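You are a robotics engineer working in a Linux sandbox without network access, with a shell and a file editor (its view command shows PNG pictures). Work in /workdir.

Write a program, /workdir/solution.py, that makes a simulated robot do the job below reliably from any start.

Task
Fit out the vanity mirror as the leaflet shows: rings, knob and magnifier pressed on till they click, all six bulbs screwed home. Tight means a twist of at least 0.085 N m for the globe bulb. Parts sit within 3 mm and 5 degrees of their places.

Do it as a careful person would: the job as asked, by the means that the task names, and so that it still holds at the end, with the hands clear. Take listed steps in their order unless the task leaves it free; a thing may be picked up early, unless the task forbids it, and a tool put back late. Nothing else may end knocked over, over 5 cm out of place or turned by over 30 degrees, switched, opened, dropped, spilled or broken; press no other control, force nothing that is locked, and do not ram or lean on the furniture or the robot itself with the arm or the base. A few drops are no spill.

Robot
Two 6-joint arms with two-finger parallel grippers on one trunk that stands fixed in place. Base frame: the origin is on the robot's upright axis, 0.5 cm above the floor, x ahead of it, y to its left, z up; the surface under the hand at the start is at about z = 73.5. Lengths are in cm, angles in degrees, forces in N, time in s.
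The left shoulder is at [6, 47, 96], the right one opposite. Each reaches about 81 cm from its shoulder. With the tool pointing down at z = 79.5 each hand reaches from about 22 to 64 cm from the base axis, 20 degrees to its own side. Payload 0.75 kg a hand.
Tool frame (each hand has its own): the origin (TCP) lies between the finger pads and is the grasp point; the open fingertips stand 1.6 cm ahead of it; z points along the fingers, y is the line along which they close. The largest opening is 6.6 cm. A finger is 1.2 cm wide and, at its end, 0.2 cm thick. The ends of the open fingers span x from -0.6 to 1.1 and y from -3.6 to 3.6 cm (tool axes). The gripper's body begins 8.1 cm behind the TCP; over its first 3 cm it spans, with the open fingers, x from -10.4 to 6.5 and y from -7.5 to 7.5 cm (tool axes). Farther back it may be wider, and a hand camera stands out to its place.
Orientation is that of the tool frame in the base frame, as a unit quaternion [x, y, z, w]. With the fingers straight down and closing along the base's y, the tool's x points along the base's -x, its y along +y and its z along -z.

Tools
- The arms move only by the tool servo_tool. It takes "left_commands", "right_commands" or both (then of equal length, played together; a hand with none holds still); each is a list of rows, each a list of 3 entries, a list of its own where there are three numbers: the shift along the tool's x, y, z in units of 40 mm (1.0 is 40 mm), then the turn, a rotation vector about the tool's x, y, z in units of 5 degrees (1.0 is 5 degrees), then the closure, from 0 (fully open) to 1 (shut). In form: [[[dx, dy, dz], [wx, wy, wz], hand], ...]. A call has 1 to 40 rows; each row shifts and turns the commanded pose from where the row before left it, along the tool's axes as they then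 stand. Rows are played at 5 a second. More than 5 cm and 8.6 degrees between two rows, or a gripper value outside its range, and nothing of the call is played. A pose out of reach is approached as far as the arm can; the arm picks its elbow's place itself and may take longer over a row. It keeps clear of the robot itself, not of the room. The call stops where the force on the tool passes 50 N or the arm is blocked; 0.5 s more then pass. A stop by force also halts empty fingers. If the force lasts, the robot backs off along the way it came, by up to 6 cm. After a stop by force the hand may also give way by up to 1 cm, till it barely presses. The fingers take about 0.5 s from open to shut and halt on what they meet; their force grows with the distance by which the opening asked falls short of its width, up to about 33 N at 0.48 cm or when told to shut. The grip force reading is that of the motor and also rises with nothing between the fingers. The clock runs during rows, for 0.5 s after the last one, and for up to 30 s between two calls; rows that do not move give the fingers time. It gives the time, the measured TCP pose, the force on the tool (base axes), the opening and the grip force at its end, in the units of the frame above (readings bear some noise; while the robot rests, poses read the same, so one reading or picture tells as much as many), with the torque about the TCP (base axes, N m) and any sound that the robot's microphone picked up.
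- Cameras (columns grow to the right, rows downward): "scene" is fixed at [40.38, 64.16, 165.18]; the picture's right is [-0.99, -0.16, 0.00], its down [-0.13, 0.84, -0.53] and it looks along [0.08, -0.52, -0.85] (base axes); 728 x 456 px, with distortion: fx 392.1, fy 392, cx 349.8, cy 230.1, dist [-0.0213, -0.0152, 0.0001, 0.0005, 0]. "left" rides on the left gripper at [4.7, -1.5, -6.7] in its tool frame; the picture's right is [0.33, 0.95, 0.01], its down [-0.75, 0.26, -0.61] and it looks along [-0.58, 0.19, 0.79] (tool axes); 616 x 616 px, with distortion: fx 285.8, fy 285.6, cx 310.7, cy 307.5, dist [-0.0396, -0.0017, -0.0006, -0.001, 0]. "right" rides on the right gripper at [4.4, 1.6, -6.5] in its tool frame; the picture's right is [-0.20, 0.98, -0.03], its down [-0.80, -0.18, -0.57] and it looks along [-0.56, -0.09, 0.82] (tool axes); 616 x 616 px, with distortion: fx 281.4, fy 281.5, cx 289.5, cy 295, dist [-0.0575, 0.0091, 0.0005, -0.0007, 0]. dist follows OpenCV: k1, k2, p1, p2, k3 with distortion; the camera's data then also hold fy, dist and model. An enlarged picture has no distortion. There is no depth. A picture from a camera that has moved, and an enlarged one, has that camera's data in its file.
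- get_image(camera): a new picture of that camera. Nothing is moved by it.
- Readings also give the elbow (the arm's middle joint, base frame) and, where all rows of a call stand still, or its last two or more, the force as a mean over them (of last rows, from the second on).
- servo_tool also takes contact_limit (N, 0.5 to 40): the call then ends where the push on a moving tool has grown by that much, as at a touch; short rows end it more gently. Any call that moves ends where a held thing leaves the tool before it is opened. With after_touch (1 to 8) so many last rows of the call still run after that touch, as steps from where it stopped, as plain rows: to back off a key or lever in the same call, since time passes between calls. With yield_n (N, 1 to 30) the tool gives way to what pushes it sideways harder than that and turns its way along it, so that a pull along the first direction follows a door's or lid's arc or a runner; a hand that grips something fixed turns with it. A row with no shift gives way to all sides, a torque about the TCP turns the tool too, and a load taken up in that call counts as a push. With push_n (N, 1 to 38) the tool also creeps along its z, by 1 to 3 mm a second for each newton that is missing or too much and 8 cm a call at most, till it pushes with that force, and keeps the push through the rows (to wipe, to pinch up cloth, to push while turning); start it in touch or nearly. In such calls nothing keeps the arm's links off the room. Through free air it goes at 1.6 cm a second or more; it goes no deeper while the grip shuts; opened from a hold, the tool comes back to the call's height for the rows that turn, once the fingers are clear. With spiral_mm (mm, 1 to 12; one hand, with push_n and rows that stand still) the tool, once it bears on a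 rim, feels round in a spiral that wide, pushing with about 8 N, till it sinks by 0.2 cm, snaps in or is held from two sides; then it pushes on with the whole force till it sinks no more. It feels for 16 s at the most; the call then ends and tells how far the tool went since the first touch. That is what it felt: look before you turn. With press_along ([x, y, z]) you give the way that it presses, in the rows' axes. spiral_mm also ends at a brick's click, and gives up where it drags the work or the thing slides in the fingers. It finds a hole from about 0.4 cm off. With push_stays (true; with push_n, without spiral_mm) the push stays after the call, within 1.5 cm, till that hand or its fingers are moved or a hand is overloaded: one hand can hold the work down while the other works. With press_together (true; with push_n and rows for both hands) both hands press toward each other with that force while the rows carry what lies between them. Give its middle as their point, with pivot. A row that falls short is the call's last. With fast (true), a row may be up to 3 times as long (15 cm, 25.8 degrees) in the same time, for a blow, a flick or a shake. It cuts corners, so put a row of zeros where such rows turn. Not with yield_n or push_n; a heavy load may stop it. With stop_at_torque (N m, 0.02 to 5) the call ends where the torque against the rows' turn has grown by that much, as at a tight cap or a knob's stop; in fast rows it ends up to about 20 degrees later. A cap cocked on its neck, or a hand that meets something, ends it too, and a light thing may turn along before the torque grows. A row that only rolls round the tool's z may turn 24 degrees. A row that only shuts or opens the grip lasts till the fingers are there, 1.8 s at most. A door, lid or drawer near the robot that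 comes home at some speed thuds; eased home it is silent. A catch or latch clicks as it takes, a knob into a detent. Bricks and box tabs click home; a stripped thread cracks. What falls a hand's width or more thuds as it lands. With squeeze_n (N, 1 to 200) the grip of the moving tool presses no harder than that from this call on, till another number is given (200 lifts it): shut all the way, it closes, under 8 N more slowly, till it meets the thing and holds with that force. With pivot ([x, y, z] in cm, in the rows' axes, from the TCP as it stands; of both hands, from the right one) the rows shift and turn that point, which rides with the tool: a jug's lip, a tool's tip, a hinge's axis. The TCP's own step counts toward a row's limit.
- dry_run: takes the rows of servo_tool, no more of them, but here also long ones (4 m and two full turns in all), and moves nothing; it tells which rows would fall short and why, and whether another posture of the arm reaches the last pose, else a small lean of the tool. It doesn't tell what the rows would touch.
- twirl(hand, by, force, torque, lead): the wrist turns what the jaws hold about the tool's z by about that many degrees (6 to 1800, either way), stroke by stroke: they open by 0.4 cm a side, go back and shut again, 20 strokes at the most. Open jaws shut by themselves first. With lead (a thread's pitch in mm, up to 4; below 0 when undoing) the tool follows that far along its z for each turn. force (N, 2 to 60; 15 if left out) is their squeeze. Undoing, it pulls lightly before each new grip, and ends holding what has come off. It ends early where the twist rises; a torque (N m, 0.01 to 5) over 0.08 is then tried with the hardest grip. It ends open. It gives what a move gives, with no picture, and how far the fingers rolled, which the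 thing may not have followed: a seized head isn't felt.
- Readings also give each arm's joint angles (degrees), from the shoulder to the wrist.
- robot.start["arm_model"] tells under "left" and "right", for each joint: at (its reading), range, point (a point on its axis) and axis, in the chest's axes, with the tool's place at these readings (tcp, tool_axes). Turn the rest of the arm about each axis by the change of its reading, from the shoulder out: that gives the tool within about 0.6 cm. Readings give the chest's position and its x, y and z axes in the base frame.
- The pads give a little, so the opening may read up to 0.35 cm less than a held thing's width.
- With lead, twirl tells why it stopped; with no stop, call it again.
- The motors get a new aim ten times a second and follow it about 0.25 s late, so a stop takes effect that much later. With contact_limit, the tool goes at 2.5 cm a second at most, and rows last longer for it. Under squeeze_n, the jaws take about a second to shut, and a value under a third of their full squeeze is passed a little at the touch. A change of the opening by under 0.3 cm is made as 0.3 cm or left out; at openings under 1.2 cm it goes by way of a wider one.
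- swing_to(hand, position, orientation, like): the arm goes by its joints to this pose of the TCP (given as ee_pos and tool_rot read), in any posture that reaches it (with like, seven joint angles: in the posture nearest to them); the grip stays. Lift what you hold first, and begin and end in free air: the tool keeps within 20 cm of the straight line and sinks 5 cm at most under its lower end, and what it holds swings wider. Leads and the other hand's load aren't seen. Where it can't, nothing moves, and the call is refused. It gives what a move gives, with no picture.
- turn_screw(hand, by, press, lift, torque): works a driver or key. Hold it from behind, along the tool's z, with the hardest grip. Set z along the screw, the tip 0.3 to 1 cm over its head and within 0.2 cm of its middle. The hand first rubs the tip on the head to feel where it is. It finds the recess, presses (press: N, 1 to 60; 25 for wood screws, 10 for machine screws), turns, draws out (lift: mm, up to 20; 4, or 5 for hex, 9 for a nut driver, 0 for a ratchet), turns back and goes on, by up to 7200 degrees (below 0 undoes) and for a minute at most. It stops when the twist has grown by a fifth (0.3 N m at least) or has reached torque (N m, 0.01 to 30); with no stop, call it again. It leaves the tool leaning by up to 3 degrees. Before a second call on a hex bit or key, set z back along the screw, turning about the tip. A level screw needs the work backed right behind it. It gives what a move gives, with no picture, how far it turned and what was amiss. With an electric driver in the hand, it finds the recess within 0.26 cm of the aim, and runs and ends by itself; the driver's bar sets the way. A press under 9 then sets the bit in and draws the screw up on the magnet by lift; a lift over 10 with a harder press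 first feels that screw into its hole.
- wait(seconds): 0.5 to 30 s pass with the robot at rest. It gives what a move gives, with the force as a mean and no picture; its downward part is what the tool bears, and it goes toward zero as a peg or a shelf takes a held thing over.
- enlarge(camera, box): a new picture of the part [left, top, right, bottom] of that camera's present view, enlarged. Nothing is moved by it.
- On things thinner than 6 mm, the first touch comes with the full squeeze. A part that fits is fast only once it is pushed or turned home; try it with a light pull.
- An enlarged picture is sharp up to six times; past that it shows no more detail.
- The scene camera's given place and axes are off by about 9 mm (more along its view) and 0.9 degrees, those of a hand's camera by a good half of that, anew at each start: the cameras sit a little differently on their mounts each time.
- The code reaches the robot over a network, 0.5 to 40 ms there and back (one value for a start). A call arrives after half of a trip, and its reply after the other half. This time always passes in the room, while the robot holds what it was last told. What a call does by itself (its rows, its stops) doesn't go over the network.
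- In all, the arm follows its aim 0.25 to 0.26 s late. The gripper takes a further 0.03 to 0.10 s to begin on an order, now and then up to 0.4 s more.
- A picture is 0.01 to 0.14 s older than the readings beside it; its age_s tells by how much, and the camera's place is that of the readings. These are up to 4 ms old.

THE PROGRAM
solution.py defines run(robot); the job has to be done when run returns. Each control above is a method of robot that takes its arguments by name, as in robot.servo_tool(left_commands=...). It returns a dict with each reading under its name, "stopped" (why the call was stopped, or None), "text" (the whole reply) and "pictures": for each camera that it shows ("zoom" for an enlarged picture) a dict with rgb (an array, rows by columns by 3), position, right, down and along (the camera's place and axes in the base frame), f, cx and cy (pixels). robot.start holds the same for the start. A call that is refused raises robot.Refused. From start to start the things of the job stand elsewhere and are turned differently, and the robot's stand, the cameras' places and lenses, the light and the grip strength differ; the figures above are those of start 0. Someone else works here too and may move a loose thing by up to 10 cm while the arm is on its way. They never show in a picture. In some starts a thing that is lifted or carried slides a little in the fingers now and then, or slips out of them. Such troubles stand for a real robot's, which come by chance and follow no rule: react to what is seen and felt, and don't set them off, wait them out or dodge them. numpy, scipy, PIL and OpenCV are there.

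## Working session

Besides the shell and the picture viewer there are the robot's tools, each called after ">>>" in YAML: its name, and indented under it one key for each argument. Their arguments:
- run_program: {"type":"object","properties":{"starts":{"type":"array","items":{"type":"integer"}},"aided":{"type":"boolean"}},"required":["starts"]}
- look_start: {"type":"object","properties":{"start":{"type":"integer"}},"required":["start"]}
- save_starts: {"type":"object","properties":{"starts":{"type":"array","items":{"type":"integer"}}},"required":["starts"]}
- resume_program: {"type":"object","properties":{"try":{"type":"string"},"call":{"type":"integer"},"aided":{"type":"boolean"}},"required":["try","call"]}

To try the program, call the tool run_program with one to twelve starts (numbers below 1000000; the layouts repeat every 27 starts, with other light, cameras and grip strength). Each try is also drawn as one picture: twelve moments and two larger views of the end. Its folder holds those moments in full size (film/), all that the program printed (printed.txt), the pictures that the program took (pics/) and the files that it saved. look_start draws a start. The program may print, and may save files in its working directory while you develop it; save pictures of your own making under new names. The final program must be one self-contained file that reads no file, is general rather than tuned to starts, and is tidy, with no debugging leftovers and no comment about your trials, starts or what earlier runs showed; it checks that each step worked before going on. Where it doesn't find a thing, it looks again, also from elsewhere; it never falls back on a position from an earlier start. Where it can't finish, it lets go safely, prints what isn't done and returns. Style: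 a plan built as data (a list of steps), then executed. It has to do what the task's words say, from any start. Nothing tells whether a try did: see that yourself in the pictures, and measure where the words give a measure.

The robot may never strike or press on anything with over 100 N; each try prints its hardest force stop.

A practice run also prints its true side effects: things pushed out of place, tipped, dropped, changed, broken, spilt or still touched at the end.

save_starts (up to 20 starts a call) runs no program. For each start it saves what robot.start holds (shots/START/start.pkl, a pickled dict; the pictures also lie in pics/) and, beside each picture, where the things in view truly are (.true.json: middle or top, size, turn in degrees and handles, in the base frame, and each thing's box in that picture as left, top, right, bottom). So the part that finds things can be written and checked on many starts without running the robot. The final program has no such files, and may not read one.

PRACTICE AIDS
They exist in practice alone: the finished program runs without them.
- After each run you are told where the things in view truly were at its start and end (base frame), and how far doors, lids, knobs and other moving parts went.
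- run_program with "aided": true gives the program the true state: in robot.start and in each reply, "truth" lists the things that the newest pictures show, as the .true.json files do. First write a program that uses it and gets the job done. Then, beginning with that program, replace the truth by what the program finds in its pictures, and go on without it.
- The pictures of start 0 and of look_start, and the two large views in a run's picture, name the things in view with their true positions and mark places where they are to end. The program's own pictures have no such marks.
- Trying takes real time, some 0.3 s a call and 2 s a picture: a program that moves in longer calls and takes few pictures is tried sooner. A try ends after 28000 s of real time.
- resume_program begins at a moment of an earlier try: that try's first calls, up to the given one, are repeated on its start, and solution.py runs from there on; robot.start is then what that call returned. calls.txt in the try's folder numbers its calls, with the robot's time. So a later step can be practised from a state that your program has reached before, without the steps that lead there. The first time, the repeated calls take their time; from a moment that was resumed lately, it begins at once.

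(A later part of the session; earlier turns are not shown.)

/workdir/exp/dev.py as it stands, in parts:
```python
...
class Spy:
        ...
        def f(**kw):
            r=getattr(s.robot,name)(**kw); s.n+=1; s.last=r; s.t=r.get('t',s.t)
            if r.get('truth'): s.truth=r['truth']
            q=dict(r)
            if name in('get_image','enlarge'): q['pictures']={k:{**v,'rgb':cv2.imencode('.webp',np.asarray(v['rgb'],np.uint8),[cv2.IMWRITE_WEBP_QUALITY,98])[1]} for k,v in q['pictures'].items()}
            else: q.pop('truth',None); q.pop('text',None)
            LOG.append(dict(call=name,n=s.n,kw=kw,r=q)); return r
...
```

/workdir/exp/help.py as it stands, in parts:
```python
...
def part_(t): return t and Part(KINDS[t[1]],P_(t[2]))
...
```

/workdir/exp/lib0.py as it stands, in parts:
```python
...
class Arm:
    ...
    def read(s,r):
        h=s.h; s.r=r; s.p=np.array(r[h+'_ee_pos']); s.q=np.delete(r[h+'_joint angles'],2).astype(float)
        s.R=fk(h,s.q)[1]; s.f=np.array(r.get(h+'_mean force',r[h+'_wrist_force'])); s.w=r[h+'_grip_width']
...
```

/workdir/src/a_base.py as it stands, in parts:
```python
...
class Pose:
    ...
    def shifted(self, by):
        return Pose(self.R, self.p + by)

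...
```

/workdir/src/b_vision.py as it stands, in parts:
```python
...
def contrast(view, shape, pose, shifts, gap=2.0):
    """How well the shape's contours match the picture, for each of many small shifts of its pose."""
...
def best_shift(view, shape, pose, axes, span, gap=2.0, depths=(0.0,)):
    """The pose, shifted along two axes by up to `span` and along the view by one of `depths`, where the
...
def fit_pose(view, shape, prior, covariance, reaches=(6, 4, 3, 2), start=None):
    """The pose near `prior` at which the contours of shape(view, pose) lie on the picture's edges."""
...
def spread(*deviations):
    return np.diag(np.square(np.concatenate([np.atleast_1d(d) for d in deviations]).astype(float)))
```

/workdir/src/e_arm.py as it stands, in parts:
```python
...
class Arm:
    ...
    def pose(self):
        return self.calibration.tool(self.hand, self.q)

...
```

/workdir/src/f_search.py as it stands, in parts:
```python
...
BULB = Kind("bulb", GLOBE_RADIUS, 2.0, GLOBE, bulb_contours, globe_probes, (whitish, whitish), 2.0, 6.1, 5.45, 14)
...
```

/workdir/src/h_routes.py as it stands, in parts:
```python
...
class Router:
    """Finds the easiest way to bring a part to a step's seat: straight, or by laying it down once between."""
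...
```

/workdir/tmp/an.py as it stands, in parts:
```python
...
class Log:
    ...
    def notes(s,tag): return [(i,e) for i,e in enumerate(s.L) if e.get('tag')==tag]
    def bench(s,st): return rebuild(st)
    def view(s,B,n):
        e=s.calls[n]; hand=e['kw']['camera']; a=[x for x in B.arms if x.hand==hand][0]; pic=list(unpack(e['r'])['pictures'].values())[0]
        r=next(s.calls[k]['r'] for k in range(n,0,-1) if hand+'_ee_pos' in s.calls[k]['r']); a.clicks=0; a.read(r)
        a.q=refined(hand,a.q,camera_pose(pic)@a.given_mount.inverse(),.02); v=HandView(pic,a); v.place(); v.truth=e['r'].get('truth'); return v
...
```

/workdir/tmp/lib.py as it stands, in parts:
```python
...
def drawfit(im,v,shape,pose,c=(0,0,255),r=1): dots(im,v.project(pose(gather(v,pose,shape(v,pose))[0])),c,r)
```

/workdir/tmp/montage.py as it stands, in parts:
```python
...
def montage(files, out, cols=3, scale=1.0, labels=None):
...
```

View /workdir/tmp/m0.png

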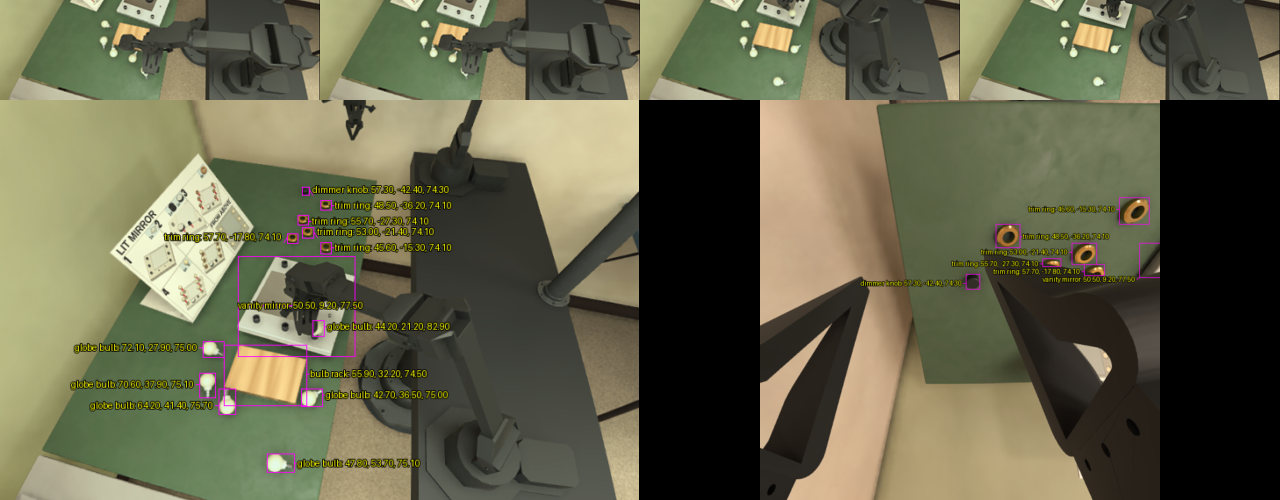

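```bash
cd /workdir
cat > tmp/v2.py <<'EOF'
NOSHOW=1
exec(open('/workdir/tmp/an.py').read())
G=Log('019')
e=[e for i,e in G.notes('>carry_out') if e['n']==178][0]; B=G.bench(e['state']); s=B.plan[2]; r=Router(B,s); print(r.seats.p[0],[(p.kind.name,p.pose.p) for p in B.loose if p.kind is BULB])
for i,e in G.notes('>locate'):
    B=G.bench(e['state']); v=G.view(B,e['n']+1); part=part_(e['args'][2]); shape=globe_contours if part.kind is BULB else part.kind.contours
    start=best_shift(v,shape,best_shift(v,shape,part.pose,[X,Y],2.),[X,Y],.4); fit=fit_pose(v,shape,start,spread(.4,.4,.3,[.3]*3),(8,6,4,3,2)); F=[]
    for d in([5,0,0],[-5,0,0],[0,5,0],[0,-5,0]):
        st=best_shift(v,shape,part.pose.shifted(d),[X,Y],1.); f=fit_pose(v,shape,st,spread(.4,.4,.3,[.3]*3),(8,6,4,3,2)); F.append(f'{f.support:.2f}/{contrast(v,shape,f.pose,np.zeros((1,3)))[0]:.2f}')
    print(e['n'],part.kind.name,start.p-part.pose.p,f'{fit.support:.2f}/{contrast(v,shape,fit.pose,np.zeros((1,3)))[0]:.2f}',*F)
    if e['n']==367:
        im=bgr(v); drawfit(im,v,shape,start); drawfit(im,v,shape,fit.pose,(255,0,0)); ims=[cv2.resize(im[60:360,200:500],None,fx=2,fy=2)]
e=[e for i,e in G.notes('>follow_mirror') if e['n']==130][0]; B=G.bench(e['state']); v=G.view(B,130); ims.append(cv2.resize(bgr(v)[20:170,160:310],None,fx=4,fy=4))
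montage(ims,'tmp/m0.png',2,1)
EOF
python tmp/v2.py
```

```text
[59.52 -6.24 76.22] [('bulb', array([63.95, 42.96, 75.38])), ('bulb', array([53.74, 44.01, 75.42])), ('bulb', array([46.55, 48.46, 75.43])), ('bulb', array([43.63, 37.59, 75.49])), ('bulb', array([73.38, 27.98, 75.47])), ('bulb', array([59.23, -4.61, 77.38]))]
54 knob [0.12 0.25 0.  ] 0.92/0.67 0.00/0.04 0.00/0.01 0.00/0.04 0.00/0.01
119 magnifier [-0.25 -0.25  0.  ] 0.48/0.30 0.10/0.05 0.12/0.21 0.04/0.00 0.10/0.13
182 ring [-0.13 -0.25  0.  ] 0.94/0.62 0.06/0.09 0.05/0.07 0.16/0.19 0.06/0.07
201 ring [ 0.25 -0.12  0.  ] 0.96/0.90 0.07/0.09 0.03/0.07 0.09/0.12 0.06/0.07
219 ring [0.12 0.   0.  ] 0.92/0.69 0.04/0.06 0.04/0.06 0.05/0.08 0.04/0.05
237 ring [0. 0. 0.] 0.91/0.73 0.04/0.08 0.04/0.06 0.20/0.19 0.05/0.06
256 ring [0. 0. 0.] 0.93/0.68 0.07/0.08 0.05/0.05 0.06/0.08 0.05/0.07
274 ring [-0.12  0.    0.  ] 0.95/0.61 0.03/0.03 0.06/0.08 0.12/0.17 0.05/0.04
292 ring [0. 0. 0.] 0.95/0.66 0.01/0.03 0.09/0.11 0.00/0.04 0.04/0.04
310 ring [0. 0. 0.] 0.95/0.70 0.01/0.03 0.06/0.09 0.04/0.08 0.08/0.07
367 ring [0.   0.25 0.  ] 0.40/0.42 0.08/0.12 0.19/0.21 0.17/0.28 0.18/0.15
411 bulb [0.12 0.   0.  ] 1.00/0.94 0.19/0.19 0.10/0.10 0.12/0.18 0.10/0.14
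474 bulb [0. 0. 0.] 1.00/0.96 0.14/0.14 0.04/0.11 0.00/0.05 0.12/0.19
```

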